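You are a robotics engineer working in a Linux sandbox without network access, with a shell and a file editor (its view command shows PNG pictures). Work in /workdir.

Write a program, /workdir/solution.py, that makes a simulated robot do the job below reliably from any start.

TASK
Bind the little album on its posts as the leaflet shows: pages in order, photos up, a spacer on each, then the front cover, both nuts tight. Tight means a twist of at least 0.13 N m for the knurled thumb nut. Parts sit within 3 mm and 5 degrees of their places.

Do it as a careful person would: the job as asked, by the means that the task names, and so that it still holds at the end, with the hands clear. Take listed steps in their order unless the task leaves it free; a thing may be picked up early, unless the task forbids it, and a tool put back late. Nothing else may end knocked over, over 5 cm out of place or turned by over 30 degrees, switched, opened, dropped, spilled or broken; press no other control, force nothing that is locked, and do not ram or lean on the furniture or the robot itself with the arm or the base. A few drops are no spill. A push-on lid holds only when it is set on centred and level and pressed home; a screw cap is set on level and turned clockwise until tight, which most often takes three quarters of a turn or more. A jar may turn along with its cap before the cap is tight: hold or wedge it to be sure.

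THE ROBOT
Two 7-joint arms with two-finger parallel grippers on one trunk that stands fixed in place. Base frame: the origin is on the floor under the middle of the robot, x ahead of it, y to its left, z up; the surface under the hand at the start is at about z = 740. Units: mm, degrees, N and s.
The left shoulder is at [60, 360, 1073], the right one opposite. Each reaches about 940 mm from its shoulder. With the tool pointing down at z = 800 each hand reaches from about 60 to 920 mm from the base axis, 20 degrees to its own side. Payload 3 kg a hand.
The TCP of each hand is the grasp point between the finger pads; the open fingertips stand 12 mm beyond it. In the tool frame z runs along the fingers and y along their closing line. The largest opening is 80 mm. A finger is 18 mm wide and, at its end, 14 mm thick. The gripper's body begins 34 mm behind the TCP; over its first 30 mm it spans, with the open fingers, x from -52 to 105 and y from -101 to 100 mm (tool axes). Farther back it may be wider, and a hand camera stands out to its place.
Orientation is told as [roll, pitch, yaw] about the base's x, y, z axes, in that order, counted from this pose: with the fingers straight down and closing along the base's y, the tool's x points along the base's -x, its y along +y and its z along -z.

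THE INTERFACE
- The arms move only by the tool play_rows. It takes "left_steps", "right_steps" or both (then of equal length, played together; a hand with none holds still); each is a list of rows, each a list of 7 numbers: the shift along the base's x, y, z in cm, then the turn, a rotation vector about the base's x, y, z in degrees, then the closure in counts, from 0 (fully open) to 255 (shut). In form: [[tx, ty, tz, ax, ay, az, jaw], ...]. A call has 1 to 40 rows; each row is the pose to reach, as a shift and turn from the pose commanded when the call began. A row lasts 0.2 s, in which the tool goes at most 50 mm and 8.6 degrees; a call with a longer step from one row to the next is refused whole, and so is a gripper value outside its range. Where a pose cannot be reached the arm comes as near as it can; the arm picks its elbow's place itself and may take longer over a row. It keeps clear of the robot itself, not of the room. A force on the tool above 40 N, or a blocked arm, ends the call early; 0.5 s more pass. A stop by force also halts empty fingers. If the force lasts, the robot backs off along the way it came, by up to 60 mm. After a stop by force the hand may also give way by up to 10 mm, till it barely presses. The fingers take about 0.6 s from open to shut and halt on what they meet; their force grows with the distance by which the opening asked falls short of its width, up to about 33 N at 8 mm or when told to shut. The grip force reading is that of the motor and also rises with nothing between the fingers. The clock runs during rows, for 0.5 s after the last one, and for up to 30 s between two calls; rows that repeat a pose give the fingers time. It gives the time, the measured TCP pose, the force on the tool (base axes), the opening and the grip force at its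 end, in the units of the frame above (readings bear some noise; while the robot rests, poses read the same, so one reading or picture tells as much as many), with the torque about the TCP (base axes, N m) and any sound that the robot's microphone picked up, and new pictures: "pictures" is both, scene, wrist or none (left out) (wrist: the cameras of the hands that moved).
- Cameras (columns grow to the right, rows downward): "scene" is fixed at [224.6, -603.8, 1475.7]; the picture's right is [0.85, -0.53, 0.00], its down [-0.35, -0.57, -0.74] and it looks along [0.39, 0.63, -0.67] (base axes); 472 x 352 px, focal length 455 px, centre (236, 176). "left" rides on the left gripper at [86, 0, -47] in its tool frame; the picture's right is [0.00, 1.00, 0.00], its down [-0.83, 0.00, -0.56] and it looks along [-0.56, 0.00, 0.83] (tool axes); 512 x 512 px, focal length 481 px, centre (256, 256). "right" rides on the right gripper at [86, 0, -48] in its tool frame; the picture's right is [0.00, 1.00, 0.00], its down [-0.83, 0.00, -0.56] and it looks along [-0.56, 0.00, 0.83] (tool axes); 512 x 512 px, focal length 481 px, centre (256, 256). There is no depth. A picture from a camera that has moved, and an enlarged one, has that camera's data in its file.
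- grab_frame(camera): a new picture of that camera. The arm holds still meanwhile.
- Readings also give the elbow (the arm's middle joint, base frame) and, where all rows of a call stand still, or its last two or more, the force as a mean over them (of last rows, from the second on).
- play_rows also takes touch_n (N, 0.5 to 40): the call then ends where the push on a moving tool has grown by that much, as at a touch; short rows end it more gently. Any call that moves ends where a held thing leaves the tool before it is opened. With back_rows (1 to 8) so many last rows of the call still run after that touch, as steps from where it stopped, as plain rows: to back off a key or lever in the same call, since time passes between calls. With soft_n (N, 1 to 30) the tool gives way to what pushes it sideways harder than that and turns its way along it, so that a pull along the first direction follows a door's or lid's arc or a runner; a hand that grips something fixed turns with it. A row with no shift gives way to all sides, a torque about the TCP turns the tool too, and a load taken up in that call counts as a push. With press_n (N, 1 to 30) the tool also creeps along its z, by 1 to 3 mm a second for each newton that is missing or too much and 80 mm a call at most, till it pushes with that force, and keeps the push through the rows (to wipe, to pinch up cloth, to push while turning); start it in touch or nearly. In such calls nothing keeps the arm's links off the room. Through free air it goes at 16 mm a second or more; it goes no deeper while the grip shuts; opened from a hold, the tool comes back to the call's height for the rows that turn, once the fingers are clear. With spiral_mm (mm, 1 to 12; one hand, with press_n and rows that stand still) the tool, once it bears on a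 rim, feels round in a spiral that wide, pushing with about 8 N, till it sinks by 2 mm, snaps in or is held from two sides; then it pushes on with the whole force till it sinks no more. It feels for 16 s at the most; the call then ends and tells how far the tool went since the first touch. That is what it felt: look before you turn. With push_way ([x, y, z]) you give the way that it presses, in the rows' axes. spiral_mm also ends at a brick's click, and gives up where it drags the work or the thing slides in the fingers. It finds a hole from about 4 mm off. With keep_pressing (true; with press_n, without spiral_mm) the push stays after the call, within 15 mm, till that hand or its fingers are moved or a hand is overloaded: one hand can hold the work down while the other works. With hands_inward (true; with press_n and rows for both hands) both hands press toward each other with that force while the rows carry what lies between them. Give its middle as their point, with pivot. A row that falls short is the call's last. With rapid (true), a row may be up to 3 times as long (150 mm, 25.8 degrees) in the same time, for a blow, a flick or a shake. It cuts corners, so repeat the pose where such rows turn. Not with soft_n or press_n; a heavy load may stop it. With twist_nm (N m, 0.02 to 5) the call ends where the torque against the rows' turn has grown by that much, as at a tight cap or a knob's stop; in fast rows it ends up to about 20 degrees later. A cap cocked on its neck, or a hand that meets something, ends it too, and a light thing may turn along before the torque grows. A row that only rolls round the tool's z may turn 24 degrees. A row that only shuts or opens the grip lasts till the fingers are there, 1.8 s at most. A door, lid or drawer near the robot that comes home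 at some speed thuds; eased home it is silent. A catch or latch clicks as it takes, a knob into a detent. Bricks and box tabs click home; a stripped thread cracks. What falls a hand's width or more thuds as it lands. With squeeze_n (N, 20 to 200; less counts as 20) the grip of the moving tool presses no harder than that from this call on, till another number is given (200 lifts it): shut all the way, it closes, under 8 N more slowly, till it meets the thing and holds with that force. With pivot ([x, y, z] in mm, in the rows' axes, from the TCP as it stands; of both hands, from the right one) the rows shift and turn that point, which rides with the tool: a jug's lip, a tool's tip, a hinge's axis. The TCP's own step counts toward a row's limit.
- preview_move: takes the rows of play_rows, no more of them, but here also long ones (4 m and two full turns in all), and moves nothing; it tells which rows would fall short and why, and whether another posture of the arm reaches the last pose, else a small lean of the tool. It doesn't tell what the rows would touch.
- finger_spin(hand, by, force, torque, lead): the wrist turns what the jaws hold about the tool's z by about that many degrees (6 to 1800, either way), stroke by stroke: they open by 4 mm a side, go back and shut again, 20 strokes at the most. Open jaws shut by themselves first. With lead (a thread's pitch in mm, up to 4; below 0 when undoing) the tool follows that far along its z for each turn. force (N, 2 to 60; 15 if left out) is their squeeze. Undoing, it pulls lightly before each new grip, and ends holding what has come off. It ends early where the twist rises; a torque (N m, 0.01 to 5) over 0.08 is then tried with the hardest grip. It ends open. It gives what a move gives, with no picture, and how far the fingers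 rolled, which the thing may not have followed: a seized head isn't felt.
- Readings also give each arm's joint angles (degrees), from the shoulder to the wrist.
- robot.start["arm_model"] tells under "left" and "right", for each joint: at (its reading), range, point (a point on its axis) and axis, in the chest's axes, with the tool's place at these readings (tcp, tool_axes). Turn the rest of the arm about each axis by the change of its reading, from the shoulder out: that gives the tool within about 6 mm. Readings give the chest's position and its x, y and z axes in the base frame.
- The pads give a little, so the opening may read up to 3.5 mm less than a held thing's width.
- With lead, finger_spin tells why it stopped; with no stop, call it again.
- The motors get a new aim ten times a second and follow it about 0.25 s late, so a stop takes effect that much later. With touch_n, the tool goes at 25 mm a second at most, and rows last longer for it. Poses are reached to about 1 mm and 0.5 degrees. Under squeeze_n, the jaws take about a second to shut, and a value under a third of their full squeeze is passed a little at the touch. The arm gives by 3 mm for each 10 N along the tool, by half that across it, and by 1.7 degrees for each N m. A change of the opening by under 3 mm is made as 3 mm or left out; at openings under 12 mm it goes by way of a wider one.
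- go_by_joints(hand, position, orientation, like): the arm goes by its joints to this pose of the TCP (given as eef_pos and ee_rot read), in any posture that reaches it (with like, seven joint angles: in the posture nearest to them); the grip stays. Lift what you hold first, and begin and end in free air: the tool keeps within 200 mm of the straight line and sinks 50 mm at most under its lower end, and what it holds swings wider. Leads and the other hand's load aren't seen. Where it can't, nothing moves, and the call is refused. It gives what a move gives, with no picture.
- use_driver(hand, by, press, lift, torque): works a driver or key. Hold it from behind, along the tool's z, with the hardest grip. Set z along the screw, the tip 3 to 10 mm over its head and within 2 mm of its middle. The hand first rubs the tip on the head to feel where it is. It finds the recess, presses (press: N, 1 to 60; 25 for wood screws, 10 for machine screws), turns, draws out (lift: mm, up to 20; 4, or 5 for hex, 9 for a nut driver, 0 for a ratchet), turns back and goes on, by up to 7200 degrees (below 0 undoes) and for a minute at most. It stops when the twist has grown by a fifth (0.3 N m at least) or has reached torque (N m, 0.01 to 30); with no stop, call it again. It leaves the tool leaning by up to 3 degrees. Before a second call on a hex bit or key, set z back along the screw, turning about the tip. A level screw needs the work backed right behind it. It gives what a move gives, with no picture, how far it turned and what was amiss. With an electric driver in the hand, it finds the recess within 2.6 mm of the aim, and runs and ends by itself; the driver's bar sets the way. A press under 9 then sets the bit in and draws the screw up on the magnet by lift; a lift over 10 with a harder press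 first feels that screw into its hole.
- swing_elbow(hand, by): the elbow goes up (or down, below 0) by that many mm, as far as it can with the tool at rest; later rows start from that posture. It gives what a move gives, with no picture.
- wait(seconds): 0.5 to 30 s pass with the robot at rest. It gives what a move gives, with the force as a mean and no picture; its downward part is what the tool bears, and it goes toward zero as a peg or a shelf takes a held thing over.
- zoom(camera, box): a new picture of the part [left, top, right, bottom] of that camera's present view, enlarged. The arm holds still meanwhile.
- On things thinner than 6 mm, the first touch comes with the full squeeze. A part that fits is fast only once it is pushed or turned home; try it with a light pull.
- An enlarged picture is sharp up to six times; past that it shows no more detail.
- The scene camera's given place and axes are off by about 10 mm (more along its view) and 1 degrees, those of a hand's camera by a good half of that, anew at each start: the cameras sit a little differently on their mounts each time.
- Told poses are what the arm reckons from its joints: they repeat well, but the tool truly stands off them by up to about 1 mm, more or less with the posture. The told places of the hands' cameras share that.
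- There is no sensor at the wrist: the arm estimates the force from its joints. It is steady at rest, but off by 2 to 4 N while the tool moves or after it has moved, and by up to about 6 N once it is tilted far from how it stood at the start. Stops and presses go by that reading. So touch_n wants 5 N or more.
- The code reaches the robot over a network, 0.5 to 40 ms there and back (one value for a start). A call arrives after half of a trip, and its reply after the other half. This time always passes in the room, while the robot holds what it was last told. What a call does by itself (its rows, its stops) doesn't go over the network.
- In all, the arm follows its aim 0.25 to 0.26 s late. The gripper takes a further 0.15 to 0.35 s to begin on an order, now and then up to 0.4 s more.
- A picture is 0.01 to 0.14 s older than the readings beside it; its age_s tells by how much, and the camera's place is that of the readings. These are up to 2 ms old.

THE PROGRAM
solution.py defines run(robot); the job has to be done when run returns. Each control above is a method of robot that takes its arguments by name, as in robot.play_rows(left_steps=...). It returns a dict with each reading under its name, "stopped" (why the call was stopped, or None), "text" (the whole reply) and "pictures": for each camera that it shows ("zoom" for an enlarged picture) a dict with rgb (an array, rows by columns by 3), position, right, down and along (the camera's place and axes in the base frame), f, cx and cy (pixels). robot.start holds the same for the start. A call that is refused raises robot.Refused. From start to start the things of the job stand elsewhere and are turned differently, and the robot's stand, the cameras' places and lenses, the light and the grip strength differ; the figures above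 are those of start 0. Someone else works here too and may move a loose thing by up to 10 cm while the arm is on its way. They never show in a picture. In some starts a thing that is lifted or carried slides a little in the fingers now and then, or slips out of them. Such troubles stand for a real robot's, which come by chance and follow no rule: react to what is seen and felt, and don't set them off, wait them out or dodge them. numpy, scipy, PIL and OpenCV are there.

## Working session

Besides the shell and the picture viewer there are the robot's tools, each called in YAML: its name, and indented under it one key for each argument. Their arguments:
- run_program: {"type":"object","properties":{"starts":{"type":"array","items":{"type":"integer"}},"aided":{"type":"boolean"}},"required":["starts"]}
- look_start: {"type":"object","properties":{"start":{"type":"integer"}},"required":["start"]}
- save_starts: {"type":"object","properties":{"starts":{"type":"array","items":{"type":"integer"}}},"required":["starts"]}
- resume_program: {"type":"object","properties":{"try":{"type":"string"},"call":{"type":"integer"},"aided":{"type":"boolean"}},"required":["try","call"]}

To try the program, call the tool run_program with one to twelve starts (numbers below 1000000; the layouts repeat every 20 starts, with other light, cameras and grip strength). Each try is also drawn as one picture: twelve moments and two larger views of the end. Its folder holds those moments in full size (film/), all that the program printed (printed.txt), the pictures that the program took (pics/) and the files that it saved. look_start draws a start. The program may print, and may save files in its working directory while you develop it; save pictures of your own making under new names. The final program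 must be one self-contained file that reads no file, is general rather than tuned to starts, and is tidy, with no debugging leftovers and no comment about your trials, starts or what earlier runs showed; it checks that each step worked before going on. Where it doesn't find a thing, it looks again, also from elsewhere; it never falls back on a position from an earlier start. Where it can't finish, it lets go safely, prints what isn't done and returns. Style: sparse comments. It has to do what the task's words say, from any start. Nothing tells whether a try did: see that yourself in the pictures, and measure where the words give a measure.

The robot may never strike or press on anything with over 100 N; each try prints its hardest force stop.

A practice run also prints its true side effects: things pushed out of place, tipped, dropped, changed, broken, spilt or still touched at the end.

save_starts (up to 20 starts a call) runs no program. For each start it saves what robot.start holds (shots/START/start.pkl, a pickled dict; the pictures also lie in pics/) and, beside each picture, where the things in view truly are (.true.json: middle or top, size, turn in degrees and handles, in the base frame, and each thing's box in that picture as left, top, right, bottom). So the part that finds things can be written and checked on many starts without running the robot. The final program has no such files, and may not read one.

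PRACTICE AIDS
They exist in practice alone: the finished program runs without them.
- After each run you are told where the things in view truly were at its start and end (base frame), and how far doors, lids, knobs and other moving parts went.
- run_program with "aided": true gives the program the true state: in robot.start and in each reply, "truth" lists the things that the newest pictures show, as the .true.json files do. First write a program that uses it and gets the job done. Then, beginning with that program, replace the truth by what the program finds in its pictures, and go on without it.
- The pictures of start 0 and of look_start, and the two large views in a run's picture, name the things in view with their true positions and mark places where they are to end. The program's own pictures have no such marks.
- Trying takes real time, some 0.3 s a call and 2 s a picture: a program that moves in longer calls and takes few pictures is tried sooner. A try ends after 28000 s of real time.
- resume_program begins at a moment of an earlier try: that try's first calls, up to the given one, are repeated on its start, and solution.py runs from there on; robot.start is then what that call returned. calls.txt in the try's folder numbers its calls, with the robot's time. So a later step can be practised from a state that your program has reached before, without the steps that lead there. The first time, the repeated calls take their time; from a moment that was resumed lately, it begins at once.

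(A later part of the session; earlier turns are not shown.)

```bash
cd /workdir; sed -n 1,420p dev/p3_job.py
```

```text
BOARD_Z, REST_HIGH, JIG_HIGH = 754.0, 10.0, 12.0
PITCH, TIGHT = 0.8, 0.13
EASY = 6.0
COUNTS = {**dict.fromkeys(PAGES + ('cover', 'back'), 1), 'spacer': 5, 'nut': 2}
NAMES = {'cover': 'front cover', 'back': 'back cover', 'spacer': 'spacer', 'nut': 'nut'}


class Trouble(Exception):
    pass


class Part:
    def __init__(self, kind, T):
        self.kind, self.T, self.sure = kind, T, False

    def grasp(self, G):
        """The tool's pose for a grip. Where the part slopes across its width, the hand stays upright."""
        return upright(self.T, self.kind) @ G


def upright(T, kind):
    """A part's pose, rolled level about its length and lowered to its lower edge."""
    slope = np.arctan2(T[2, 1], T[2, 2])
    return moved(T @ pose(R=turn([1, 0, 0], -np.degrees(slope))), -abs(np.sin(slope)) * width_of(kind) / 2 * UP)


def name_of(kind):
    return NAMES.get(kind.split()[0], kind.split()[0] + ' page')


def level(T, z=None):
    return pose([T[0, 3], T[1, 3], T[2, 3] if z is None else z], turn(UP, heading(T)))


def slab(T, x, y, z, step=4.0):
    """Points all over a rectangle of a frame."""
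    gx, gy = (np.linspace(a, b, int((b - a) / step) + 2) for a, b in (x, y))
    return apply(T, np.stack(np.meshgrid(gx, gy, [z]), -1).reshape(-1, 3))


def shape_of(part):
    a, b = length_of(part.kind) / 2, width_of(part.kind) / 2
    top = thickness_of(part.kind)
    photos = [slab(part.T, (-70, 70), (-26, 7), top + PHOTO)] if part.kind in PAGES else []
    return np.concatenate([slab(part.T, (-a, a), (-b, b), z) for z in (0, top)] + photos)


def sunk(part, points, floor):
    """How far a sighted pose lies inside the floor or the things under it."""
    Q = apply(inv(part.T), points)
    under = np.all(np.abs(Q[:, :2]) < [length_of(part.kind) / 2 - 2, width_of(part.kind) / 2 - 2], 1) & (Q[:, 2] < 4)
    return max(Q[under, 2].max(initial=0), floor - shape_of(part)[:, 2].min())


def room_under(tool, narrow, wide, points, floor):
    """How far the hand could sink before it meets points or floor, the jaws anywhere between two widths."""
    Q = apply(inv(tool), points)
    a, b = narrow / 2, wide / 2
    boxes = [(-52, 105, -101, 101, -34)]
    for half, y0, y1, z in ((9, a, b + 14, TIPS), (13, a + 2, b + 32, -8)):
        boxes += [(-half, half, y0, y1, z), (-half, half, -y1, -y0, z)]
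    room = np.inf
    for x0, x1, y0, y1, z in boxes:
        under = (Q[:, 0] > x0 - 2) & (Q[:, 0] < x1 + 2) & (Q[:, 1] > y0 - 2) & (Q[:, 1] < y1 + 2)
        corners = apply(tool, [(x, y, z) for x in (x0, x1) for y in (y0, y1)])
        room = min(room, Q[under, 2].min(initial=np.inf) - z, corners[:, 2].min() - floor)
    return room


def lowered(tool, points, floor, most):
    """A pose of the shut hand, let down toward points or floor by `most` at the most, and how far that is."""
    depth = 0.0
    for _ in range(5):
        room = room_under(moved(tool, -depth * UP), 0, 0, points, floor) - 1
        if abs(room) < 0.3 or room > 0 and depth == most:
            return moved(tool, -depth * UP), depth
        depth = min(most, depth + room * -tool[2, 2])
    return tool, -np.inf


def grip_pose(kind, along, spin, lean, cant, under):
    """The tool in a part's frame. It leans about its closing line and cants about the part's length."""
    R = turn([1, 0, 0], cant) @ turn(UP, spin) @ turn([0, 1, 0], lean) @ DOWN
    t = thickness_of(kind)
    return pose(np.array([along, 0, t / 2]) - (TIPS - under - t / 2) * R[:, 2], R)


@functools.cache
def grips_for(kind):
    """All ways to hold a part, the plainest first, as (cost, tool in the part's frame, whether it is deep)."""
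    if kind == 'nut':
        options = [(0, spin, lean, 0, under, 0.4 * (-under - 2)) for spin in range(0, 360, 15)
                   for lean in (0, 8, -8, 16, -16) for under in (-2, -4)]
    else:
        depths = {8: 0, 6: 1, 4: 2.5, 2: 4, 0.5: 6, -0.6: 8}
        alongs = (0, 17, -17, 54, -54) if kind == 'spacer' else (0, 15, -15, 30, -30, 45, -45, 58, -58)
        options = [(along, spin, lean, cant, under, depths[under]) for along in alongs for spin in (0, 180)
                   for lean in (0, 6, -6, 12, -12, 18, -18, 26, -26) for cant in (0, 2.5, -2.5, 5, -5) for under in depths
                   if under - width_of(kind) / 2 * np.sin(np.radians(abs(cant))) > -0.7]
    grips = []
    for along, spin, lean, cant, under, cost in options:
        G = grip_pose(kind, along, spin, lean, cant, under)
        in_view = LENGTH / 2 - along * G[0, 0]
        cost += 0.03 * abs(along) + 0.12 * abs(lean) + 0.5 * abs(cant) + 0.08 * max(0, 55 - in_view)
        grips.append((cost, G, kind == 'nut' or under > 1))
    return sorted(grips, key=lambda grip: grip[0])


class Job:
    def __init__(self, robot):
        self.robot = robot
        self.arms = [Arm(robot, hand) for hand in ('right', 'left')]
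        self.parts, self.rests = [], []
        self.album, self.height = None, thickness_of('back')
        self.active, self.target, self.held = None, None, None
        self.stack, self.twists, self.doubt = ['back'], {}, False
        self.chance = np.random.default_rng(0)

    # Moving

    def move(self, arm, *targets, **options):
        stop = arm.go(*targets, **options)
        if stop:
            raise Trouble(f'the {arm.hand} arm stopped: {stop[:110]}')

    def travel(self, arm, T, **options):
        """Goes to a pose over the top of everything on the board, with the other arm out of the way."""
        if self.active is not arm:
            for other in self.arms:
                if other is not arm:
                    self.park(other)
            self.active = arm
        self.cross(arm, T, **options)

    def cross(self, arm, T, **options):
        high = arm.floor + 95
        way = [moved(X, (high - X[2, 3]) * UP) for X in (arm.aim, T) if X[2, 3] < high]
        stop = arm.go(*way, T, **options)
        if stop and stop != SHORT:
            raise Trouble(f'the {arm.hand} arm stopped: {stop[:110]}')

    def park(self, arm):
        T = pose([430, 470 * arm.side, 1060], attitude(0))
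        if np.abs(arm.aim - T).max() > 0.1:
            self.cross(arm, T)

    def home_in(self, arm, target, holes, close):
        """Comes down to a pose, and again with a corrected aim while the holes (tool frame) are off."""
        aim = target
        for _ in range(5):
            self.move(arm, moved(aim, 6 * UP), speed=10, hold=0)
            self.move(arm, aim, speed=3)
            miss = np.linalg.norm((apply(arm.tool, holes) - apply(target, holes))[:, :2], axis=1).max()
            if miss < close:
                break
            aim = aim @ twist(0.5 * untwist(inv(arm.tool) @ target))
        log('  home', _, miss)

    # Looking

    def overview(self, arm, x, y):
        self.travel(arm, pose([x, y, 1130], attitude(0, (0, 12))))
        view = arm.look()
        dump('over', view)
        if arm.grey is None:
            arm.grey = view.grey
        return view

    def sightings(self, view, kinds, centre, half, floor):
        found = []
        for kind in kinds:
            z = floor + (0 if kind == 'nut' else REST_HIGH)
            for score, T in spot_parts(view, kind, centre, half, z, COUNTS[kind] + 1, 2.0 if kind == 'nut' else 3.0):
                if kind == 'nut':
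                    T, fit = fit_part([view], kind, T, (6, 6, 1, 0.1, 0.1, 0.1), (5, 3, 1.5, 1.0))
                else:
                    T, fit = fit_part([view], kind, T, (8, 8, 8, 3, 3, 8), (7, 4, 2.5, 1.6, 1.0))
                if score > 0.55 and fit > 0.6 and not (kind == 'nut' and self.behind_post(view, T)):
                    found.append((score + fit, Part(kind, T)))
        return found

    def behind_post(self, view, T):
        """Whether a spot is seen in line with the tip of a post."""
        if self.album is None:
            return False
        tips = self.post_tips(self.album)
        return np.linalg.norm(view.hit(view.px(apply(T, [0, 0, NUT_H / 2])), tips[0, 2] - 4) - tips, axis=1).min() < 16

    def note(self, sightings, known):
        """Adds the best sightings to the known loose parts. A part that was not seen is still reckoned where it was."""
        fresh = [part for _, part in sorted(sightings, key=lambda s: (s[1].kind == 'nut', -s[0]))]
        old, self.parts = [part for part in self.parts if part not in known], list(known)
        for part in fresh + old:
            others = self.parts + [Part('back', self.album)] if self.album is not None else self.parts
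            taken = False
            for other in others:
                x, y, _ = np.abs(apply(inv(other.T), part.T[:3, 3]))
                if part.kind == 'nut' or other.kind == 'back':
                    taken |= x < length_of(other.kind) / 2 + 5 and y < width_of(other.kind) / 2 + 5 and (
                        part in fresh or other.kind == 'nut')
                elif other.kind == part.kind:
                    taken |= x < 60 and y < width_of(other.kind) / 2 + 5 and abs(other.T[:3, 0] @ part.T[:3, 0]) > 0.97
            have = sum(other.kind.split()[0] == part.kind.split()[0] for other in self.parts)
            if not taken and have + self.stack.count(part.kind.split()[0]) < COUNTS[part.kind.split()[0]]:
                self.parts.append(part)

    def survey(self, shift=(0, 0), known=()):
        """Looks over the whole board for the parts that are still loose."""
        right, left = self.arms
        kinds = [kind for kind in COUNTS if self.stack.count(kind) < COUNTS[kind]] + ['back'] * (self.album is None)
        spots = [(left, 520, 200), (right, 520, -360), (right, 520, -80)]
        if self.album is not None:
            x, y = self.album[:2, 3] + [-130, 0]
            spots = [(left, x, y + 270), (left if y > -50 else right, x, y), (right, x, y - 270)]
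        found = []
        for arm, x, y in spots:
            view = self.overview(arm, x + shift[0], y + shift[1])
            found += self.sightings(view, kinds, view.hit(view.c + [0, -30], arm.floor), 270, arm.floor)
        backs = [s for s in found if s[1].kind == 'back']
        if backs:
            self.album = level(max(backs, key=lambda s: s[0])[1].T, BOARD_Z + JIG_HIGH)
        self.note([s for s in found if s[1].kind != 'back'], known)
        log('parts', [(p.kind, *p.T[:3, 3].round().astype(int).tolist()) for p in self.parts])

    def read_leaflet(self, arm):
        x, y = self.album[:2, 3]
        for back, aside in ((60, 0), (90, -50), (90, 50), (20, 0)):
            self.travel(arm, arm.within_reach(pose([x - back, y + aside, 1120], attitude(0, (0, -20)))))
            view = arm.look()
            dump('leaflet', view, album=self.album)
            order = page_order(view, self.album[:3, 3] + [210, 0, 0])
            if order:
                return order
        raise Trouble('the leaflet could not be read')

    def calibrate(self, arm):
        """Finds how the camera sits on the hand, and the board's height, by looking at the parts from several sides."""
        pages = [part for part in self.parts if width_of(part.kind) > 30]
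        page = min(pages, key=lambda part: np.linalg.norm(part.T[:2, 3] - [620, 250 * arm.side]))
        x, y = page.T[:2, 3]
        own = -90 * arm.side
        views = []
        for yaw, back, high, pitch in ((0, -55, 170, 25), (0, -5, 140, 0), (-0.7 * own, 10, 135, 0), (own, 15, 135, 0)):
            self.travel(arm, pose([x, y, arm.floor + high] + attitude(yaw)[:, 0] * back, attitude(yaw, (0, pitch))), hold=2)
            views.append(arm.look())
        seen = []
        for view in views:
            for part in self.parts:
                if part.kind != 'nut' and view.shows(view.px(apply(part.T, outline(part.kind)[0]))).mean() > 0.45:
                    T, fit = fit_part([view], part.kind, part.T, (12, 12, 8, 1.5, 1.5, 3), COARSE, (35, 35, 15, 0, 0, 4))
                    if fit > 0.75:
                        seen.append((part, part_edges(view, part.kind, T, 0.7)))
        parts = list({part: 0 for part, _ in seen})

        def place(part, x):
            i = 6 + 4 * parts.index(part)
            return pose(part.T[:3, 3] + x[i:i + 3], turn(UP, heading(part.T) + x[i + 3]))

        def residuals(x):
            for view in views:
                view.set_fix(twist(x[:6]))
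            return np.concatenate([e.misfit(place(part, x)) for part, e in seen]), np.concatenate([e.w for _, e in seen])

        sigma = np.r_[8, 8, 8, 1, 1, 1, [20, 20, 20, 5] * len(parts)]
        x0 = solve(residuals, np.zeros(len(sigma)), sigma, 30, 4)[0]
        x, spread = solve(lambda v: residuals(x0 + v), -x0, sigma, 1.2)
        x = x + x0
        r = residuals(x)[0]
        arm.fix = twist(x[:6])
        arm.floor = np.median([place(part, x)[2, 3] for part in parts]) - REST_HIGH
        log('calib', arm.hand, x[:6], spread[:3], np.median(np.abs(r)), len(seen), arm.floor)
        self.feel_board(arm, page)

    def feel_board(self, arm, page):
        """Feels the board with the fingertips beside a page, and corrects the camera's height by that."""
        arm.jaw = arm.counts(80)
        if not self.locate(arm, page):
            return
        flip = 180 * (arm.side * page.T[1, 0] > 0)
        T = level(page.T, arm.floor) @ grip_pose(page.kind, 0, flip, 0, 0, 0)
        if not arm.reaches(T) or room_under(T, 80, 80, self.obstacles(arm, page), arm.floor - 8) < 6:
            return
        felt = []
        for _ in range(4):
            self.move(arm, moved(T, 18 * UP), moved(T, 5 * UP), speed=10)
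            if arm.go(moved(T, -7 * UP), speed=1, touch_n=6):
                felt.append(arm.tool[2, 3] - TIPS - 0.4 - arm.floor)
            if len(felt) > 1 and abs(felt[-1] - felt[-2]) < 0.6:
                error = np.mean(felt[-2:])
                arm.fix = pose(-error * MOUNT[arm.hand][2, :3]) @ arm.fix
                arm.floor += error
                break
        log('  felt', np.array(felt), arm.floor)
        self.move(arm, moved(T, 30 * UP), speed=10)

    def find_posts(self, arm):
        """Measures the album by its posts, with the hand turned as it is when it brings a part."""
        def stand(yaw, eye):
            R = attitude(yaw)
            return arm.within_reach(pose(eye - R @ (MOUNT[arm.hand] @ arm.fix)[:3, 3], R))

        def look(T):
            self.travel(arm, T, hold=2)
            view = arm.look()
            dump('posts', view)
            return view

        def fit_posts(views, T, reaches):
            return refine(lambda X, reach: [post_edges(v, X, self.height, reach) for v in views], T,
                          (5, 5, 0.01, 0.01, 0.01, 2), reaches)

        T = level(self.album, arm.floor + JIG_HIGH)
        if all(other.album is None for other in self.arms):
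            view = look(stand(0, T[:3, 3] + [-95, 0, 175]))
            T = fit_part([view], 'back', T, (12, 12, 0.1, 0.01, 0.01, 3), COARSE, (30, 30, 0, 0, 0, 5))[0]
            T = max((fit_posts([view], T @ pose(R=turn(UP, a)), (3, 1.6, 1.0)) for a in (0, 180)), key=lambda f: f[1])[0]
        end = arm.side * np.sign(T[1, 0])
        for away in (88, 100, 76):
            stands = [stand(heading(T) + 90 + 90 * end, apply(T, [end * away, y, POST_TOP + 97])) for y in (22, -18)]
            if tilt(stands[0]) > 24:
                return
            found, fit = fit_posts([look(X) for X in stands], T, (5, 3, 1.6, 1.0, 0.7))
            log('album', arm.hand, found[:3, 3], heading(found), fit, tilt(stands[0]))
            if fit > 0.4:
                self.album = arm.album = found
                return
        raise Trouble('the posts are not in sight')

    def locate(self, arm, part, reaches=COARSE):
        """Looks at a part from where the arm is, and says whether it lies about where it was."""
        view = arm.look()
        dump('loc_' + part.kind, view, T=part.T)
        if part.kind == 'nut':
            T, fit = fit_part([view], 'nut', level(part.T), (8, 8, 0.1, 0.1, 0.1, 0.1), reaches, (35, 35, 0, 0, 0, 0))
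        else:
            T, fit = fit_part([view], part.kind, part.T, (8, 8, 5, 3, 3, 8), reaches, (35, 35, 8, 0, 0, 25))
        log('  loc', part.kind, T[:3, 3], heading(T), tilt(T), fit)
        if fit > 0.55:
            part.T = level(T) if tilt(T) < 2.5 else T
            for rest in self.rests:
                if rest.kind == part.kind and not rest.sure and np.linalg.norm(rest.T[:3, 3] - T[:3, 3]) < 8:
                    rest.T, rest.sure = level(T), True
        return fit > 0.55

    def in_hand(self, arm, part):
        """The pose of the held part in the tool's frame."""
        kind, name = part.kind, name_of(part.kind)
        if not arm.holds(kind):
            raise Trouble(f'the {name} is not in the fingers')
        view = arm.look()
        dump('held_' + kind, view, H=self.held)
        T, fit = fit_held(view, kind, self.held)
        slide = untwist(inv(view.tool @ self.held) @ T)
        log('  held', slide, fit, arm.width)
        if fit > 0.35:
            self.held = inv(view.tool) @ T
            if np.abs(slide)[[0, 4]].max() > 10:
                raise Trouble(f'the {name} slid in the fingers')
        elif kind != 'nut':
            raise Trouble(f'the {name} is not seen well in the fingers')
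        return self.held

    # Planning

    def obstacles(self, arm, skip=None):
        """Points on the album, the loose parts, their rests and the space where the leaflet stands."""
        A = level(self.album, arm.floor + JIG_HIGH)
        points = [slab(A, (-83, 83), (-38, 38), 4), slab(A, (-74, 74), (-29, 29), self.height)]
        points += [slab(A, (x - 3, x + 3), (17, 23), POST_TOP) for x in (-HOLE_X, HOLE_X)]
        points += [shape_of(part) for part in self.parts if part is not skip]
        if self.stack[-1] in PAGES:
            points.append(slab(A, (-70, 70), (-26, 7), self.height + PHOTO))
        for rest in self.rests:
            y = 13 if rest.kind == 'spacer' else 21
            points += [slab(level(rest.T, arm.floor), (x - 4, x + 4), (-y, y), REST_HIGH) for x in (-35, 35)]
        points += [slab(pose(A[:3, 3] + [165, 0, 0], turn([0, 1, 0], -63)), (-10, 280), (-270, 270), 0, 12)]
        return np.concatenate(points)

    def seats(self, arm, kind, post=None):
        """The poses in which a part may end on the stack."""
        if kind == 'nut':
            return [arm.album @ pose([post, hole_y('back'), POST_TOP - 5], turn(UP, a)) for a in range(0, 360, 30)]
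        return [arm.album @ pose([0, hole_y('back') - hole_y(kind), self.height], turn(UP, a))
                for a in ((0, 180) if kind == 'spacer' else (0,))]

    @staticmethod
    def strain(arm, T):
        """How awkward a tool pose is; infinite out of reach."""
        if not arm.reaches(T):
            return np.inf
        stretch, roll = arm.posture(T)
        return 0.004 * max(0, -T[1, 3] * arm.side) + 0.004 * abs(roll - 45) + 0.01 * max(0, stretch - 680)

    def best_seat(self, arm, seats, G, start):
        """The cost of the best seat and its number. The camera is to be on the arm's own side."""
        costs = []
        for T in seats:
            X = T @ G
            turned = 1 - arm.side * X[1, 0]
            if len(seats) > 2 or turned < 1:
                costs.append(self.strain(arm, X) + turned + 0.6 * (1 - X[:3, 0] @ start[:3, 0]))
            else:
                costs.append(np.inf)
        return min(costs), int(np.argmin(costs))

    def plan(self, part, post=None, bound=np.inf, direct=True, arms=None, skip=None):
        """The best (cost, arm, grip) that takes a part, and if direct also brings it to the album."""
        best = (bound, None, None)
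        size, slope = width_of(part.kind), abs(part.T[2, 1])
        for arm in arms or self.arms:
            if slope > (0.26 if size > 30 else 0.47) or direct and (arm.album is None or slope > 0.06):
                continue
            points = self.obstacles(arm, skip or part)
            points = points[np.linalg.norm(points - part.T[:3, 3], axis=1) < 230]
            frame = moved(part.grasp(np.eye(4)), sunk(part, points, arm.floor) * UP)
            seats = self.seats(arm, part.kind, post) if direct else None
            for cost, G, deep in grips_for(part.kind):
                if cost >= best[0]:
```

```bash
cd /workdir; sed -n 420,800p dev/p3_job.py
```

```text
                if cost >= best[0]:
                    break
                T = frame @ G
                cost += self.strain(arm, T) if deep or not direct else np.inf
                if cost < best[0] and direct:
                    cost += self.best_seat(arm, seats, G, T)[0]
                if cost < best[0] and room_under(T, size + 4, size + 12, points, arm.floor) > 0.3:
                    best = (cost, arm, G)
        return best

    def places(self, arm, part):
        """The poses in which a part can lie on a free pair of rests."""
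        others = [shape_of(other) for other in self.parts if other is not part]
        rests = [rest for rest in self.rests if rest.sure and width_of(rest.kind) >= width_of(part.kind) and
                 all(np.any(np.abs(apply(inv(rest.T), P))[:, :2] > [80, width_of(part.kind) / 2 + 22], axis=1).all()
                     for P in others)]
        high = REST_HIGH + PHOTO * (part.kind in map(UNDERSIDE.get, PAGES))
        return [level(rest.T, arm.floor + high) @ pose(R=turn(UP, flip)) for rest in rests for flip in (0, 180)]

    def on_rests(self, part):
        return tilt(part.T) < 5 and any(np.all(np.abs(apply(inv(rest.T), part.T[:3, 3])) < [30, 30, 4]) for rest in self.rests)

    def relay(self, part, bound):
        """The best (cost, arm, grip, place) that brings a part to free rests, from where it can go to the album."""
        best = (bound, None, None, None)
        size = width_of(part.kind)
        for arm in self.arms:
            taking, _, G = self.plan(part, bound=best[0] - 3, direct=False, arms=[arm])
            points = self.obstacles(arm, part)
            for T in self.places(arm, part) if G is not None else ():
                cost = 3 + taking + self.strain(arm, T @ G) + 0.004 * np.linalg.norm(T[:3, 3] - part.T[:3, 3])
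                cost += 0.3 * (1 - T[:3, 0] @ part.T[:3, 0])
                if cost < best[0] and room_under(T @ G, size + 4, size + 10, points, arm.floor) > 0.3:
                    onward, other, _ = self.plan(Part(part.kind, T), bound=best[0] - cost, skip=part)
                    if other:
                        best = (cost + onward, arm, G, T)
        return best

    def straddle(self, part):
        """An arm and a pose, in the part's frame, from which the farther finger can draw the end of a far part in."""
        size = width_of(part.kind)
        arm = min(self.arms, key=lambda arm: np.linalg.norm(arm.shoulder - part.T[:3, 3]))
        points = self.obstacles(arm, part)
        for skew in (0, 10, -10, 15, -15, 20, -20):
            span = size / np.cos(np.radians(skew)) + 18 * abs(np.tan(np.radians(skew)))
            for _, G, _ in grips_for(part.kind):
                if abs(G[2, 1]) < 0.05 and (abs(G[0, 3]) > 40 or part.kind == 'nut'):
                    T = part.grasp(pose(G[:3, 3], turn(UP, skew) @ G[:3, :3]))
                    way = T[:3, 1] * np.sign(T[:3, 1] @ (arm.shoulder - T[:3, 3]))
                    T = moved(T, (38 - span / 2) * way)
                    if arm.reaches(T) and room_under(T, size + 4, 80, points, arm.floor) > 0.5:
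                        return arm, inv(part.grasp(np.eye(4))) @ T
        return None, None

    def pushes(self, arm, part):
        """Ways for the shut fingers to push a part by an edge, as (how much freer it would lie, poses)."""
        a, b = length_of(part.kind) / 2, width_of(part.kind) / 2
        points = self.obstacles(arm, part)
        points = points[np.linalg.norm(points - part.T[:3, 3], axis=1) < 260]
        T = moved(part.T, sunk(part, points, arm.floor) * UP)
        shape, flat = slab(T, (-a, a), (-b, b), 0), level(T)
        rests = np.array([rest.T[:2, 3] for rest in self.rests])

        def lie(P):
            """How hemmed in the part would be at points P, and which obstacles it would be up against."""
            apart, i = cKDTree(P[:, :2]).query(points[:, :2], distance_upper_bound=40)
            middle = P[:, :2].mean(0)
            far = min(np.linalg.norm(middle - other.shoulder[:2]) for other in self.arms) - 680
            out = np.abs(middle - np.clip(middle, rests.min(0), rests.max(0))).sum()
            crowd = np.maximum(0, 1 - apart / 40).sum() + 15 * out + 3 * max(0, far)
            return crowd, (apart < 3) & (points[:, 2] > P[np.minimum(i, len(P) - 1), 2] + 1.5)

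        before, touched = lie(shape)
        spots = [(k * a, s * b, 0, -s) for s in (-1, 1) for k in (0, 0.45, -0.45, 0.85, -0.85)]
        for x, y, dx, dy in spots + [(a, 0, -1, 0), (-a, 0, 1, 0)]:
            way, edge = flat[:3, :2] @ [dx, dy], apply(T, [x, y, 0]) + thickness_of(part.kind) * T[2, 2] * UP
            lever = x * abs(dy) / (a * a / 3)
            share = (1 + lever * apply(inv(flat), shape)[:, :1]) / (1 + lever * x)
            gains = []
            for s in range(0, 106, 5):
                crowd, met = lie(shape + s * share * way)
                gains.append(before - crowd - 0.3 * s)
                if (met & ~touched).sum() > 3 and s > 5:
                    break
            for yaw, lean, aside in itertools.product(range(0, 360, 90), (0, 15, 30), {0, dx, -dx}):
                R = turn(UP, heading(flat) + yaw) @ turn([0, 1, 0], lean) @ DOWN
                R = arm.within_reach(pose(edge + TIPS * UP, R))[:3, :3]
                tips = np.array([(u, v, TIPS) for u in (-9, 9) for v in (-14, 14)]) @ R.T
                low = tips[tips[:, 2] < tips[:, 2].min() + 2]
                middle = low.mean(0)
                shift = aside * (((low - middle) @ flat[:3, 1]).max() + b - 7) * flat[:3, 1]
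                X = pose(edge + shift - middle - (((tips - middle) @ way).max() + 7) * way, R)
                path, least = [], 1.5
                for i in range(len(gains) + 1):
                    step, depth = lowered(moved(X, 5 * i * way), points, arm.floor, 20 - 0.45 * tilt(X))
                    if depth < least or not arm.reaches(step, -3) or not path and room_under(step, 0, 0, shape, 0) < 0:
                        break
                    path, least = path + [step], max(least, depth - 1)
                    if i >= 3:
                        yield gains[i - 1] - 2 * tilt(X) - 30 * abs(aside), path

    # Handling

    def approach(self, arm, part, G, opening):
        """Brings the open fingers down around a part. Stays above it, and says so, if it lies otherwise than planned."""
        name, planned = name_of(part.kind), part.T
        arm.jaw = arm.counts(opening)
        self.travel(arm, arm.within_reach(moved(part.grasp(G), 100 * UP + 6 * part.grasp(G)[:3, 0])))
        for height in (20, 0):
            if not self.locate(arm, part):
                raise Trouble(f'the {name} is not where it was')
            T = part.grasp(G)
            if not arm.reaches(T, -3) or np.abs(untwist(inv(planned) @ part.T)).max() > 4:
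                return False
            if height:
                self.move(arm, moved(T, height * UP))
        T = moved(T, np.clip(0.3 - room_under(T, opening, opening, self.obstacles(arm, part), arm.floor), 0, 3) * UP)
        if arm.go(T, speed=6, touch_n=8) and arm.tool[2, 3] > T[2, 3] + 2.5:
            raise Trouble(f'the fingers met something beside the {name}')
        return True

    def draw_in(self, arm, part):
        way = arm.aim[:3, 1] * [1, 1, 0] * np.sign(arm.aim[:3, 1] @ (arm.shoulder - arm.aim[:3, 3]))
        arm.go(moved(arm.aim, 14 * way), speed=3, touch_n=10)
        arm.set_jaw(width_of(part.kind) + 6)
        arm.set_jaw(80)
        self.move(arm, moved(arm.aim, 15 * UP), arm.within_reach(moved(arm.aim, 100 * UP)), speed=20)
        if not self.locate(arm, part):
            raise Trouble(f'the {name_of(part.kind)} is not where it was drawn to')

    def shove(self, part):
        """Pushes a part that can't be gripped where it lies to a freer place."""
        options = [(gain + (abs(gain) + 100) * self.chance.uniform(0, 0.5), arm, path)
                   for arm in self.arms for gain, path in self.pushes(arm, part)]
        if not options:
            raise Trouble(f'the {name_of(part.kind)} is out of reach')
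        _, arm, path = max(options, key=lambda option: option[0])
        log('shove', part.kind, arm.hand, _, len(options), path[0][:3, 3], path[-1][:3, 3], tilt(path[0]))
        arm.jaw = arm.counts(0)
        self.travel(arm, moved(path[0], 70 * UP))
        if not arm.go(path[0], speed=6, touch_n=8) or arm.tool[2, 3] < path[0][2, 3] + 2.5:
            arm.play(path, touch_n=10)
        log('  shoved', arm.tool[:3, 3], str(arm.reply['stopped'])[:80])
        self.move(arm, moved(arm.aim, 3 * unit((path[0] - path[-1])[:3, 3]) + 3 * UP), moved(arm.aim, 70 * UP), speed=15)
        part.T = moved(part.T, 0.7 * (arm.aim - path[0])[:3, 3] * [1, 1, 0])

    def pick(self, arm, part):
        """Shuts the fingers on a part and lifts it."""
        arm.set_jaw(0, 5)
        if not arm.holds(part.kind):
            raise Trouble(f'the {name_of(part.kind)} is not in the fingers')
        self.held = inv(arm.tool) @ part.T
        self.in_hand(arm, part)
        self.move(arm, moved(arm.aim, 12 * UP), speed=6, hold=0)

    def turn_over(self, giver, part):
        """Passes a part that is held by its underside to the other hand, which takes it by its face."""
        kind, taker = part.kind.split()[0], next(arm for arm in self.arms if arm is not giver)
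        over = pose(thickness_of(kind) * UP, turn([0, 1, 0], 180))
        self.cross(giver, pose([480, 60 * giver.side, giver.floor + 230], attitude(0)))
        self.move(giver, pose([480, 0, giver.floor + 230], attitude(0, (-90 * giver.side, 0))), hold=2)
        face = giver.tool @ self.in_hand(giver, part) @ over
        along = apply(inv(face), giver.tool[:3, 3])[0]
        grip = face @ grip_pose(kind, along - np.copysign(36, along), 180 * (face[0, 0] < 0), 0, 0, 8)
        taker.jaw = taker.counts(80)
        if not (taker.go(grip @ pose(-70 * UP)) or taker.go(grip, speed=8, hold=2, touch_n=10)):
            taker.set_jaw(0, 5)
        log('  handover', taker.width, taker.force, giver.force, untwist(inv(grip) @ taker.tool), str(taker.reply['text'])[-300:])
        if taker.holds(kind):
            self.active, self.held, part.kind, part.T = taker, inv(taker.tool) @ face, kind, level(part.T @ over)
        idle = giver if self.active is taker else taker
        idle.set_jaw(80)
        self.move(idle, idle.aim @ pose(-80 * UP), speed=15)
        self.park(idle)
        self.move(self.active, pose([480, 60 * self.active.side, giver.floor + 230], attitude(0)))
        self.in_hand(self.active, part)

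    def let_go(self, arm, kind):
        arm.set_jaw(width_of(kind) + 10)
        self.held = None
        self.move(arm, moved(arm.aim, 15 * UP), moved(arm.aim, 75 * UP), speed=25)

    def carry(self, arm, part, T):
        """Brings the tool with a held part to a pose, as low over the board as the things on it allow."""
        points, shape, size = self.obstacles(arm, part), shape_of(Part(part.kind, self.held)), width_of(part.kind)
        path = [arm.aim] + arm.line(arm.aim, T, 14, 7)
        need = []
        for X in path:
            P = apply(X, shape)
            near = cKDTree(P[:, :2]).query(points[:, :2], distance_upper_bound=16)[0] < np.inf
            need.append(max(points[near, 2].max(initial=arm.floor + REST_HIGH) + 13 - P[:, 2].min(),
                            6 - room_under(X, size, size, points, arm.floor), 0))
        i = np.arange(len(path))
        lifts = (np.minimum(need, 110) - 12 * np.abs(i[:, None] - i)).max(1)
        path = [moved(X, lift * UP) for X, lift in zip(path, lifts)]
        stop = arm.play(arm.line(arm.aim, path[0], 14) + path[1:] + arm.line(path[-1], T, 14) + [T])
        if stop:
            raise Trouble(f'the {arm.hand} arm stopped: {stop[:110]}')

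    def set_down(self, arm, part, T, look=True):
        def resting():
            X = arm.tool @ self.held
            if tilt(self.held) > 30:
                return inv(arm.tool) @ level(X, shape_of(Part(part.kind, X))[:, 2].min())
            return inv(arm.tool) @ upright(X, part.kind) if abs(self.held[2, 1]) > 0.11 else self.held

        self.carry(arm, part, moved(T, 15 * UP) @ inv(resting()))
        if look:
            self.in_hand(arm, part)
        end = moved(T, 0.5 * UP) @ inv(resting())
        room = room_under(end, width_of(part.kind), width_of(part.kind) + 10, self.obstacles(arm, part), arm.floor)
        arm.go(moved(end, np.clip(0.5 - room, 0, 15) * UP), speed=4, touch_n=6)
        part.T = T
        self.let_go(arm, part.kind)

    def thread(self, arm, part):
        """Lowers a held page, spacer or cover over both posts and lets it go just above the stack."""
        kind = part.kind
        seats = self.seats(arm, kind)
        seat = seats[self.best_seat(arm, seats, inv(self.held), arm.aim)[1]]
        tips = moved(seat, (POST_TOP - self.height) * UP)
        holes = [(x, hole_y(kind), 0) for x in (-HOLE_X, HOLE_X)]
        self.carry(arm, part, moved(tips, 14 * UP) @ inv(self.held))
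        for aside in (0, 0, 1.5, -1.5):
            H = self.in_hand(arm, part)
            self.home_in(arm, tips @ pose([aside, 0, 2.5]) @ inv(H), apply(H, holes), 0.45)
            under = arm.album[2, 3] + self.height + PHOTO * (kind == 'spacer')
            drop = max(0, 1.0 - room_under(seat @ inv(H), width_of(kind), width_of(kind) + 10, self.post_tips(arm.album), under))
            way = POST_TOP + 2.5 - self.height - drop
            start = arm.aim
            stop = arm.go(moved(start, -min(way, 10) * UP), speed=2.5, touch_n=8)
            slid = np.abs(apply(self.in_hand(arm, part), holes) - apply(H, holes)).max()
            log('  enter', stop and stop[:60], slid, drop, arm.force)
            if not stop and slid < 2:
                stop = way > 10 and arm.go(moved(start, -way * UP), speed=5, touch_n=12)
                left = (arm.tool @ self.held)[2, 3] - seat[2, 3]
                log('  down', stop and stop[:60], left, arm.force)
                if left < drop + 4:
                    break
            self.move(arm, moved(start, 10 * UP), speed=8)
        else:
            self.doubt = True
            raise Trouble(f'the {name_of(kind)} does not go on the posts')
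        part.T = seat
        self.let_go(arm, kind)

    @staticmethod
    def post_tips(album):
        return apply(album, [(x, hole_y('back'), POST_TOP) for x in (-HOLE_X, HOLE_X)])

    def settle(self, part):
        """Checks that a part lies flat on the stack. One that hangs on the posts is pushed down at its higher end."""
        kind = part.kind
        arm = self.active if self.active.album is not None else next(arm for arm in self.arms if arm.album is not None)
        seat = max(self.seats(arm, kind), key=lambda T: T[:3, 0] @ part.T[:3, 0])
        R = attitude(heading(seat) + 90 + 90 * arm.side * np.sign(seat[1, 0]))
        above = arm.within_reach(pose(apply(seat, [0, 0, 90]), R))
        for pushes in range(4):
            if pushes or arm is not self.active or np.linalg.norm((arm.aim - above)[:3, 3]) > 80:
                arm.jaw = arm.counts(80)
                self.travel(arm, above)
            view = arm.look()
            dump('seat_' + kind, view, T=seat)
            T, fit = max((fit_part([view], kind, X, (2, 2, 3, 2, 2, 2), FINE, (2, 2, 8, 8, 6, 1)) for X in (seat, part.T)),
                         key=lambda found: found[1])
            off = untwist(inv(seat) @ T)
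            log('  seat', off, fit)
            if fit < 0.4 or np.abs(off[[0, 1, 5]]).max() > 3:
                break
            part.T = T
            if off[2] < 3.5 + pushes and np.abs(off[3:]).max() < 3 + pushes:
                return
            spot = apply(T, [np.clip(1000 * T[2, 0], -30, 30), hole_y(kind), thickness_of(kind)])
            R = arm.within_reach(pose(spot, R))[:3, :3]
            touch = pose(spot - TIPS * R[:, 2], R)
            depth = room_under(touch, 0, 0, self.post_tips(arm.album), seat[2, 3] + thickness_of(kind) - 1.5)
            arm.set_jaw(0)
            self.move(arm, moved(touch, 40 * UP), moved(touch, 8 * UP), speed=20)
            arm.go(moved(touch, -depth * UP), speed=2, touch_n=7)
            self.move(arm, moved(touch, 60 * UP), speed=20)
        raise Trouble(f'the {name_of(kind)} is not seen flat on the stack')

    def set_nut(self, arm, part, post):
        seats = self.seats(arm, 'nut', post)
        seat = seats[self.best_seat(arm, seats, inv(self.held), arm.aim)[1]]
        tip = moved(seat, 5 * UP)
        self.carry(arm, part, moved(tip, 14 * UP) @ inv(self.held))
        for _ in range(3):
            H = self.in_hand(arm, part)
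            self.home_in(arm, moved(tip, 2.5 * UP) @ inv(H), H[None, :3, 3], 0.3)
            start = arm.aim
            stop = arm.go(moved(start, -10 * UP), speed=1.5, touch_n=6)
            depth = tip[2, 3] - (arm.tool @ H)[2, 3]
            log('  nut on', stop and stop[:60], depth, arm.force)
            if depth > 3:
                break
            self.move(arm, moved(start, 10 * UP), speed=8)
        else:
            self.doubt = True
            raise Trouble('the nut does not go on its post')
        part.T = arm.tool @ self.held
        arm.set_jaw(2 * NUT_R + 12)
        self.held = None

    def nut_on_post(self, arm, T, hand):
        """Looks at a nut on its post from just above it. `hand` is the tool's pose in the nut's frame."""
        arm.set_jaw(2 * NUT_R + 12, 1)
        self.travel(arm, moved(T @ hand, 30 * UP), speed=25)
        view = arm.look()
        dump('nutpost', view, T=T)
        found, fit = fit_part([view], 'nut', T, (0.5, 0.5, 4, 0.5, 0.5, 0.1), (5, 3, 1.5, 1.0), (1, 1, 6, 0, 0, 0))
        log('  nut at', apply(inv(arm.album), found[:3, 3]), fit)
        if fit < 0.5 or np.linalg.norm((found - T)[:2, 3]) > 3:
            raise Trouble('the nut is not on its post')
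        T = pose(found[:3, 3])
        self.move(arm, T @ hand, speed=8)
        return T

    def turner(self, post):
        """The arm that turns the nut on a post with the least lean, its grip in mid-stroke, and half the stroke."""
        arms = sorted((arm for arm in self.arms if arm.album is not None), key=lambda arm: arm is not self.active)
        for lean, half in ((0, 75), (0, 60), (0, 45), (3, 45), (6, 45), (9, 40), (12, 40), (15, 30), (18, 30), (24, 20)):
            for arm in arms:
                p = apply(arm.album, [post, hole_y('back'), self.height])
                for yaw in sorted(range(-180, 180, 10), key=lambda yaw: abs(wrap(yaw + 27 * arm.side))):
                    for G in (grip_pose('nut', 0, yaw, signed, 0, -3.5) for signed in (lean, -lean)):
                        if all(arm.reaches(pose(p, turn(UP, a)) @ G, 3) for a in np.linspace(-half, half, 7)):
                            return arm, G, half
        raise Trouble('the nut is out of reach')

    @staticmethod
    def stroke(arm, T, G, half, shut=True, feel=False):
        """Goes back round a nut, grips it and turns clockwise. Feeling, it gives the twist and opening at each step."""
        def arc(start, end, step):
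            return [T @ pose(R=turn(UP, a)) @ G for a in np.linspace(start, end, int(abs(end - start) / step) + 2)]

        step = 240 / (12 + tilt(G))
        arm.jaw = arm.counts(2 * NUT_R + 10)
        stop = arm.play([arm.aim] + arc(heading(inv(T) @ arm.aim @ inv(G)), half, step)[1:], rapid=True)
        if shut and not stop:
            arm.jaw = arm.counts(0)
        readings = []
        for rows in [[X] for X in arc(half, -half, 3)] if feel else [arc(half, -half, step)]:
            stop = stop or arm.play(rows, rapid=True)
            readings.append((arm.reply[arm.hand + '_torque'][2], arm.width))
        log('    stroke', half, arm.width, arm.force, arm.reply[arm.hand + '_grip_force'], arm.reply['t'], *(np.array(readings).T if feel else ()))
        if stop:
            raise Trouble(f'the {arm.hand} arm stopped: {stop[:110]}')
        if shut and not arm.holds('nut'):
            raise Trouble('the nut is not in the fingers')
        return np.array(readings).T

    def tighten(self, nut, post):
        """Runs a nut down and turns on till the pads slip round it. Notes the twist that it then holds against."""
        arm, G, half = self.turner(post)
        log('  strokes', arm.hand, half, G[:3, 0], G[:3, 2])
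        advance, end = PITCH * half / 180, pose(R=turn(UP, -half)) @ G
        T = pose(np.r_[apply(arm.album, [post, hole_y('back'), 0])[:2], nut.T[2, 3]])
        last = np.inf
        while True:
            nut.T = T = self.nut_on_post(arm, T, end)
            gap = T[2, 3] - arm.album[2, 3] - self.height - 0.4
            if gap < 0.8 or gap > last - 0.5:
                break
            last = gap
            for _ in range(int(min(gap, 3.2) / advance) + 1):
                self.stroke(arm, T, G, half)
                T = moved(T, -advance * UP)
        if gap > 3:
            raise Trouble('the nut does not run down its post')
        # The twist is noisy, so many readings are set against those of the empty hand. Those count at which the
        # knurl spreads the slipping jaws.
        idle = self.stroke(arm, T, G, min(half, 40), shut=False, feel=True)[0]
        bearing, slips = [], 0
        for _ in range(12):
            for _ in range(1 if slips else int(0.7 / advance) + 1):
                self.stroke(arm, T, G, half)
            twists, widths = self.stroke(arm, T, G, min(half, 30), feel=True)[:, 1:]
            if (np.diff(widths) > 0).any() and (np.diff(widths) < 0).any():
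                slips += 1
                bearing += list(twists[np.gradient(widths) > 0] - idle.mean())
```

```bash
cd /workdir; sed -n 800,1084p dev/p3_job.py
```

```text
                bearing += list(twists[np.gradient(widths) > 0] - idle.mean())
                doubt = idle.std() * np.sqrt(1 / len(bearing) + 1 / len(idle))
                log('  twist', np.mean(bearing), doubt, len(bearing))
                if slips == 5 or np.mean(bearing) - 1.5 * doubt > TIGHT:
                    self.twists[post] = np.mean(bearing)
                    return self.let_go(arm, 'nut')
        raise Trouble('the nut does not get tight')

    def stand_up(self, nut):
        """Takes a nut that lies on its side, if there is room to, turns it most of the way and lets it tip upright."""
        centre, axis = apply(nut.T, NUT_H / 2 * UP), nut.T[:3, 2]
        options = []
        for arm in self.arms:
            points = self.obstacles(arm, nut)
            for flip, lean, aside in itertools.product((0, 180), (18, 12, 6), (0, 12, -12)):
                R = turn(UP, np.degrees(np.arctan2(axis[1], axis[0])) + flip + aside) @ turn([0, 1, 0], -lean) @ DOWN
                T = pose(centre - 7.5 * R[:, 2], R)
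                if room_under(T, 20, 30, points, arm.floor) > 0.3:
                    options.append((self.strain(arm, T) - 0.1 * lean + 0.1 * abs(aside), arm, T))
        cost, arm, grip = min(options, key=lambda option: option[0], default=(np.inf, None, None))
        if cost == np.inf:
            return False
        points, options = self.obstacles(arm, nut), []
        for x, y, yaw in itertools.product((-110, -80), range(-120, 121, 40), range(0, 360, 30)):
            R = turn(UP, yaw) @ turn([0, 1, 0], 36) @ DOWN
            T = pose(level(self.album, arm.floor)[:3, 3] + [x, y, 12] - 7.5 * R[:, 2], R)
            if np.linalg.norm((points - T[:3, 3])[:, :2], axis=1).min() > 22:
                lift = max(0, 0.5 - room_under(T, 18, 30, points, arm.floor))
                options.append((self.strain(arm, T) + lift + 0.5 * (1 - R[:, 1] @ grip[:3, 1]), moved(T, lift * UP)))
        cost, end = min(options, key=lambda option: option[0], default=(np.inf, None))
        log('stand up', arm.hand, grip[:3, 3], grip[:3, 2], cost, end if end is None else end[:3, 3])
        if cost == np.inf:
            raise Trouble('there is no room to stand the nut up')
        arm.jaw = arm.counts(30)
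        self.travel(arm, moved(grip, 40 * UP))
        T, fit = fit_part([arm.look()], 'nut', nut.T, (3, 3, 3, 5, 5, 0.1), COARSE[1:])
        if fit < 0.4:
            raise Trouble('the nut is not where it was')
        arm.go(moved(grip, (apply(T, NUT_H / 2 * UP) - centre) * [1, 1, 0]), speed=6, touch_n=8)
        arm.set_jaw(0, 5)
        if not arm.holds('nut'):
            raise Trouble('the nut is not in the fingers')
        self.held = inv(arm.tool) @ T
        self.carry(arm, nut, moved(end, 10 * UP))
        arm.go(end, speed=4, touch_n=6)
        nut.T = pose(apply(end, 7.5 * UP) * [1, 1, 0] + arm.floor * UP)
        self.let_go(arm, 'nut')
        return True

    def choose(self, parts, post):
        """The best (part, arm, grip, place) to go on with. With a place, the part is first to be laid there."""
        cost, best = 25, (min(parts, key=lambda part: part.T[0, 3]), None, None, None)
        for part in parts:
            option = self.plan(part, post, cost, direct=part.kind in COUNTS)
            if option[1]:
                cost, best = option[0], (part, *option[1:], None)
        for part in parts:
            option = self.relay(part, cost) if cost > EASY and part.kind in COUNTS and post is None else (cost, None)
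            if option[1]:
                cost, best = option[0], (part, *option[1:])
        log(best[0].kind, best[1] and best[1].hand, 'relay %s' % best[3][:2, 3] if best[3] is not None else '', cost, *(() if best[2] is None else (best[2][:3, 3], best[2][:3, 2])), 't', self.active.reply['t'])
        return best

    def fetch(self, kind, post):
        """Picks a part of this kind so that it can go to the album. One that was lost or disturbed goes first."""
        for _ in range(12):
            parts = [part for part in self.parts if part.kind.split()[0] == kind]
            if not parts:
                raise Trouble(f'no {name_of(kind)} is in sight')
            part, arm, G, place = self.choose([self.target] if self.target in parts else parts, post)
            self.target = part
            on_side = kind == 'nut' and tilt(part.T) > 45
            if arm and not on_side:
                if not self.approach(arm, part, G, width_of(kind) + 12):
                    continue
                self.pick(arm, part)
                if part.kind != kind:
                    if apply(inv(self.held), TIPS * UP)[2] < -2 and abs(self.held[2, 1]) < 0.1:
                        self.turn_over(arm, part)
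                    self.put_back(self.active, part)
                elif place is None:
                    return arm, part
                else:
                    self.set_down(arm, part, place)
                continue
            arm, G = self.straddle(part) if self.on_rests(part) else (None, None)
            if arm:
                log(kind, arm.hand, 'draw in', G[:3, 3], G[:3, 2], G[:3, 1])
                if self.approach(arm, part, G, 80):
                    self.draw_in(arm, part)
                continue
            if not (on_side and self.stand_up(part)):
                self.shove(part)
            if not self.search(part, post):
                raise Trouble(f'the {name_of(kind)} is not where it was moved to')
        raise Trouble(f'the {name_of(kind)} could not be picked up')

    # Recovering

    def put_back(self, arm, part):
        """Lays a held part on the nearest free rests, or else where it was taken from."""
        here = arm.tool @ self.held
        if np.linalg.norm((here - self.album)[:2, 3]) < 110:
            self.move(arm, moved(arm.aim, max(0, self.album[2, 3] + POST_TOP + 14 - here[2, 3]) * UP), speed=8)
        places = [T for T in self.places(arm, part) if part.kind != 'nut' and arm.reaches(T @ inv(self.held))]
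        T = min(places, default=level(part.T),
                key=lambda T: np.linalg.norm((T - here)[:3, 3]) + 150 * (1 - T[:3, 0] @ here[:3, 0]))
        self.set_down(arm, part, T, look=False)

    def free_hand(self):
        """Leaves the working hand empty, open and above everything. Says whether a part was laid down."""
        arm, part, laid = self.active, self.target, False
        if self.held is not None:
            arm.set_jaw(0, 3)
        if self.held is not None and arm.width > 2.5:
            with contextlib.suppress(Trouble):
                self.put_back(arm, part)
                laid = True
        if self.held is not None:
            part.T = level(arm.tool @ self.held, arm.floor)
            self.held = None
        if part is not None and arm.width < width_of(part.kind) + 8:
            arm.set_jaw(width_of(part.kind) + 10)
        arm.go(arm.within_reach(moved(arm.aim, max(0, arm.floor + 110 - arm.aim[2, 3]) * UP)), speed=15)
        return laid

    def look_round(self, spot):
        """Three pictures of a spot on the board, from different sides."""
        arm = min(self.arms, key=lambda arm: np.linalg.norm(arm.shoulder[:2] - spot[:2]) - 40 * (arm is self.active))
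        arm.jaw = arm.counts(80)
        views = []
        for yaw in (0, -60, 60):
            R = attitude(yaw)
            self.travel(arm, arm.within_reach(pose([spot[0], spot[1], arm.floor + 230] + 60 * R[:, 0], R)), hold=2)
            views.append(arm.look())
            dump('round', views[-1], spot=spot)
        return arm, views

    def guesses(self, views, kind, around, floor):
        """Rough poses of a part that may lie anyhow near a place, as (score, face, pose)."""
        for face in (kind, UNDERSIDE[kind]) if kind in UNDERSIDE else (kind,):
            seeds = [T for _, T in spot_parts(views[0], face, around[:3, 3], 150, floor + 5, 4, 3.0, 0.12)]
            if kind == 'nut':
                hunts = [(seed, (30, 30, 32, 0, 0, 0), 4000) for seed in seeds + [around]]
            else:
                hunts = [(seed @ pose(R=turn(UP, flip)), (35, 35, 32, 65, 35, 12), 8000) for seed in seeds
                         for flip in ((0, 180) if face in PAGES + ('cover',) else (0,))]
                hunts.append((around, (45, 45, 32, 65, 45, 180), 20000))
            for seed, spread, count in hunts:
                for score, T in hunt(views, face, level(seed, floor + 30), spread, count, 3):
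                    yield score, face, T
                    if face != kind:
                        yield score, face, T @ pose(R=turn(UP, 180))
                    for angle in range(0, 180, 20) if kind == 'nut' else ():
                        yield score, face, T @ pose(NUT_H / 2 * UP, turn(UP, angle) @ turn([0, 1, 0], 90)) @ pose(-NUT_H / 2 * UP)

    def search(self, part, post, shift=(0, 0)):
        """Looks for a part in any pose around where it was last known. Says whether it was found."""
        around = moved(part.T, [*shift, 0])
        arm, views = self.look_round(around[:3, 3])
        kind = part.kind.split()[0]
        known = [other.T[:3, 3] for other in self.parts if other is not part and other.kind == kind]
        known += [tip for x, tip in zip((-HOLE_X, HOLE_X), self.post_tips(self.album)) if kind == 'nut' and x != post]

        def fresh(T):
            x, y, z = apply(inv(self.album), T[:3, 3])
            buried = abs(x) < 60 and abs(y) < 26 and z < self.height - 3.5
            return not buried and all(np.linalg.norm(T[:3, 3] - p) > 14 for p in known)

        best = (0.0, None, None)
        for score, face, T in sorted(self.guesses(views, kind, around, arm.floor), key=lambda guess: -guess[0]):
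            if score > 0.4 and score + 1 > best[0] and fresh(T):
                T, fit = fit_part(views, face, T, (8, 8, 8, 8, 8, 8), COARSE[kind == 'nut':])
                if fit > 0.45 and score + fit > best[0] and fresh(T):
                    best = (score + fit, face, T)
        if best[1]:
            part.kind, part.T = best[1:]
            if kind == 'nut' and tilt(part.T) < 15:
                part.T = pose(apply(part.T, NUT_H / 2 * UP) - NUT_H / 2 * UP)
            log('  found', part.kind, part.T[:3, 3], heading(part.T), tilt(part.T), best[0])
        truth(self)  # DEV
        return best[1] is not None

    def on_posts(self, part, post):
        """Whether a part's holes are round the posts."""
        xs = (post,) if part.kind == 'nut' else (-HOLE_X, HOLE_X)
        holes = apply(inv(self.album) @ part.T, [(0 if part.kind == 'nut' else x, hole_y(part.kind), 0) for x in xs])
        off = np.abs(holes[np.argsort(holes[:, 0])] - [(x, hole_y('back'), 0) for x in xs])
        facing = part.kind in ('spacer', 'nut') or part.T[:3, 0] @ self.album[:3, 0] > 0
        return facing and off[:, :2].max() < 3 and off[:, 2].max() < POST_TOP - 1.5

    def recover(self, kind, post, attempt):
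        """Finds out where things are after a mishap. Gives the part if it has come to sit on the posts."""
        laid, part = self.free_hand(), self.target
        if self.doubt:
            self.doubt = False
            self.find_posts(self.active)
        if laid:
            return None
        found = part is not None and self.search(part, post)
        if found and part.kind == kind and self.on_posts(part, post):
            return part
        if not found or attempt % 3 == 0:
            self.survey([(0, 0), (60, 70), (-60, -70)][attempt % 3], [part] * found)
        for shift in ((-90, 0), (0, 150), (0, -150), (90, 0)) if part in self.parts and not found else ():
            if self.search(part, post, shift):
                break
        return None

    def bring(self, kind, post):
        arm, part = self.fetch(kind, post)
        if kind == 'nut':
            self.set_nut(arm, part, post)
        else:
            self.thread(arm, part)
        return part

    def add(self, kind, post=None):
        """Puts the next part on the posts, and tries again after a mishap."""
        for attempt in range(10):
            try:
                part = attempt and self.recover(kind, post, attempt) or self.bring(kind, post)
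                if kind == 'nut':
                    self.tighten(part, post)
                else:
                    self.settle(part)
                break
            except Trouble as trouble:
                print(f'Trying again: {trouble}.')
                log('TROUBLE', trouble)
                postmortem(self)
        else:
            raise Trouble(f'the {name_of(kind)} could not be put on')
        self.parts.remove(part)
        self.stack.append(kind)
        self.height += thickness_of(kind) * (kind != 'nut')
        self.target = None
        return part

    def bind(self):
        for shift in ((0, 0), (80, 70), (-80, -70)):
            self.survey(shift)
            if self.album is not None and len(self.parts) > 8:
                break
        else:
            raise Trouble('the album or its parts are not in sight')
        near, far = sorted(self.arms, key=lambda arm: np.linalg.norm(arm.shoulder - self.album[:3, 3]))
        pages = self.read_leaflet(self.arms[0])
        self.pages = pages  # DEV
        for arm in self.arms:
            self.calibrate(arm)
        self.survey()
        self.rests = [Part(part.kind, level(part.T, near.floor + REST_HIGH)) for part in self.parts if part.kind != 'nut']
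        for arm in (near, far):
            self.find_posts(arm)
        for kind in [kind for page in pages for kind in (page, 'spacer')] + ['cover']:
            self.add(kind)
        first = self.add('nut', -HOLE_X)
        self.add('nut', HOLE_X)
        for _ in range(3):
            try:
                return self.tighten(first, -HOLE_X)
            except Trouble as trouble:
                print(f'Trying again: {trouble}.')
                self.free_hand()
        raise Trouble('the first nut could not be checked once the second was tight')


def run(robot):
    job = Job(robot)
    try:
        job.bind()
        print('The album is bound; the nuts hold against', ' and '.join(f'{t:.2f}' for t in job.twists.values()), 'N m.')
        if min(job.twists.values()) < TIGHT:
            print(f'Not sure: a nut was turned till the hardest grip slipped, but its twist read under {TIGHT} N m.')
    except Exception as trouble:
        log(__import__('traceback').format_exc())
        missing = [name_of(kind) for kind in COUNTS for _ in range(COUNTS[kind] - job.stack.count(kind))]
        print(f'Not done: {trouble}. Still to go on: {", ".join(missing) or "nothing"}.')
        log('FAIL', trouble)
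        if job.active:
            job.free_hand()
    for arm in job.arms:
        with contextlib.suppress(Trouble):
            job.park(arm)
```

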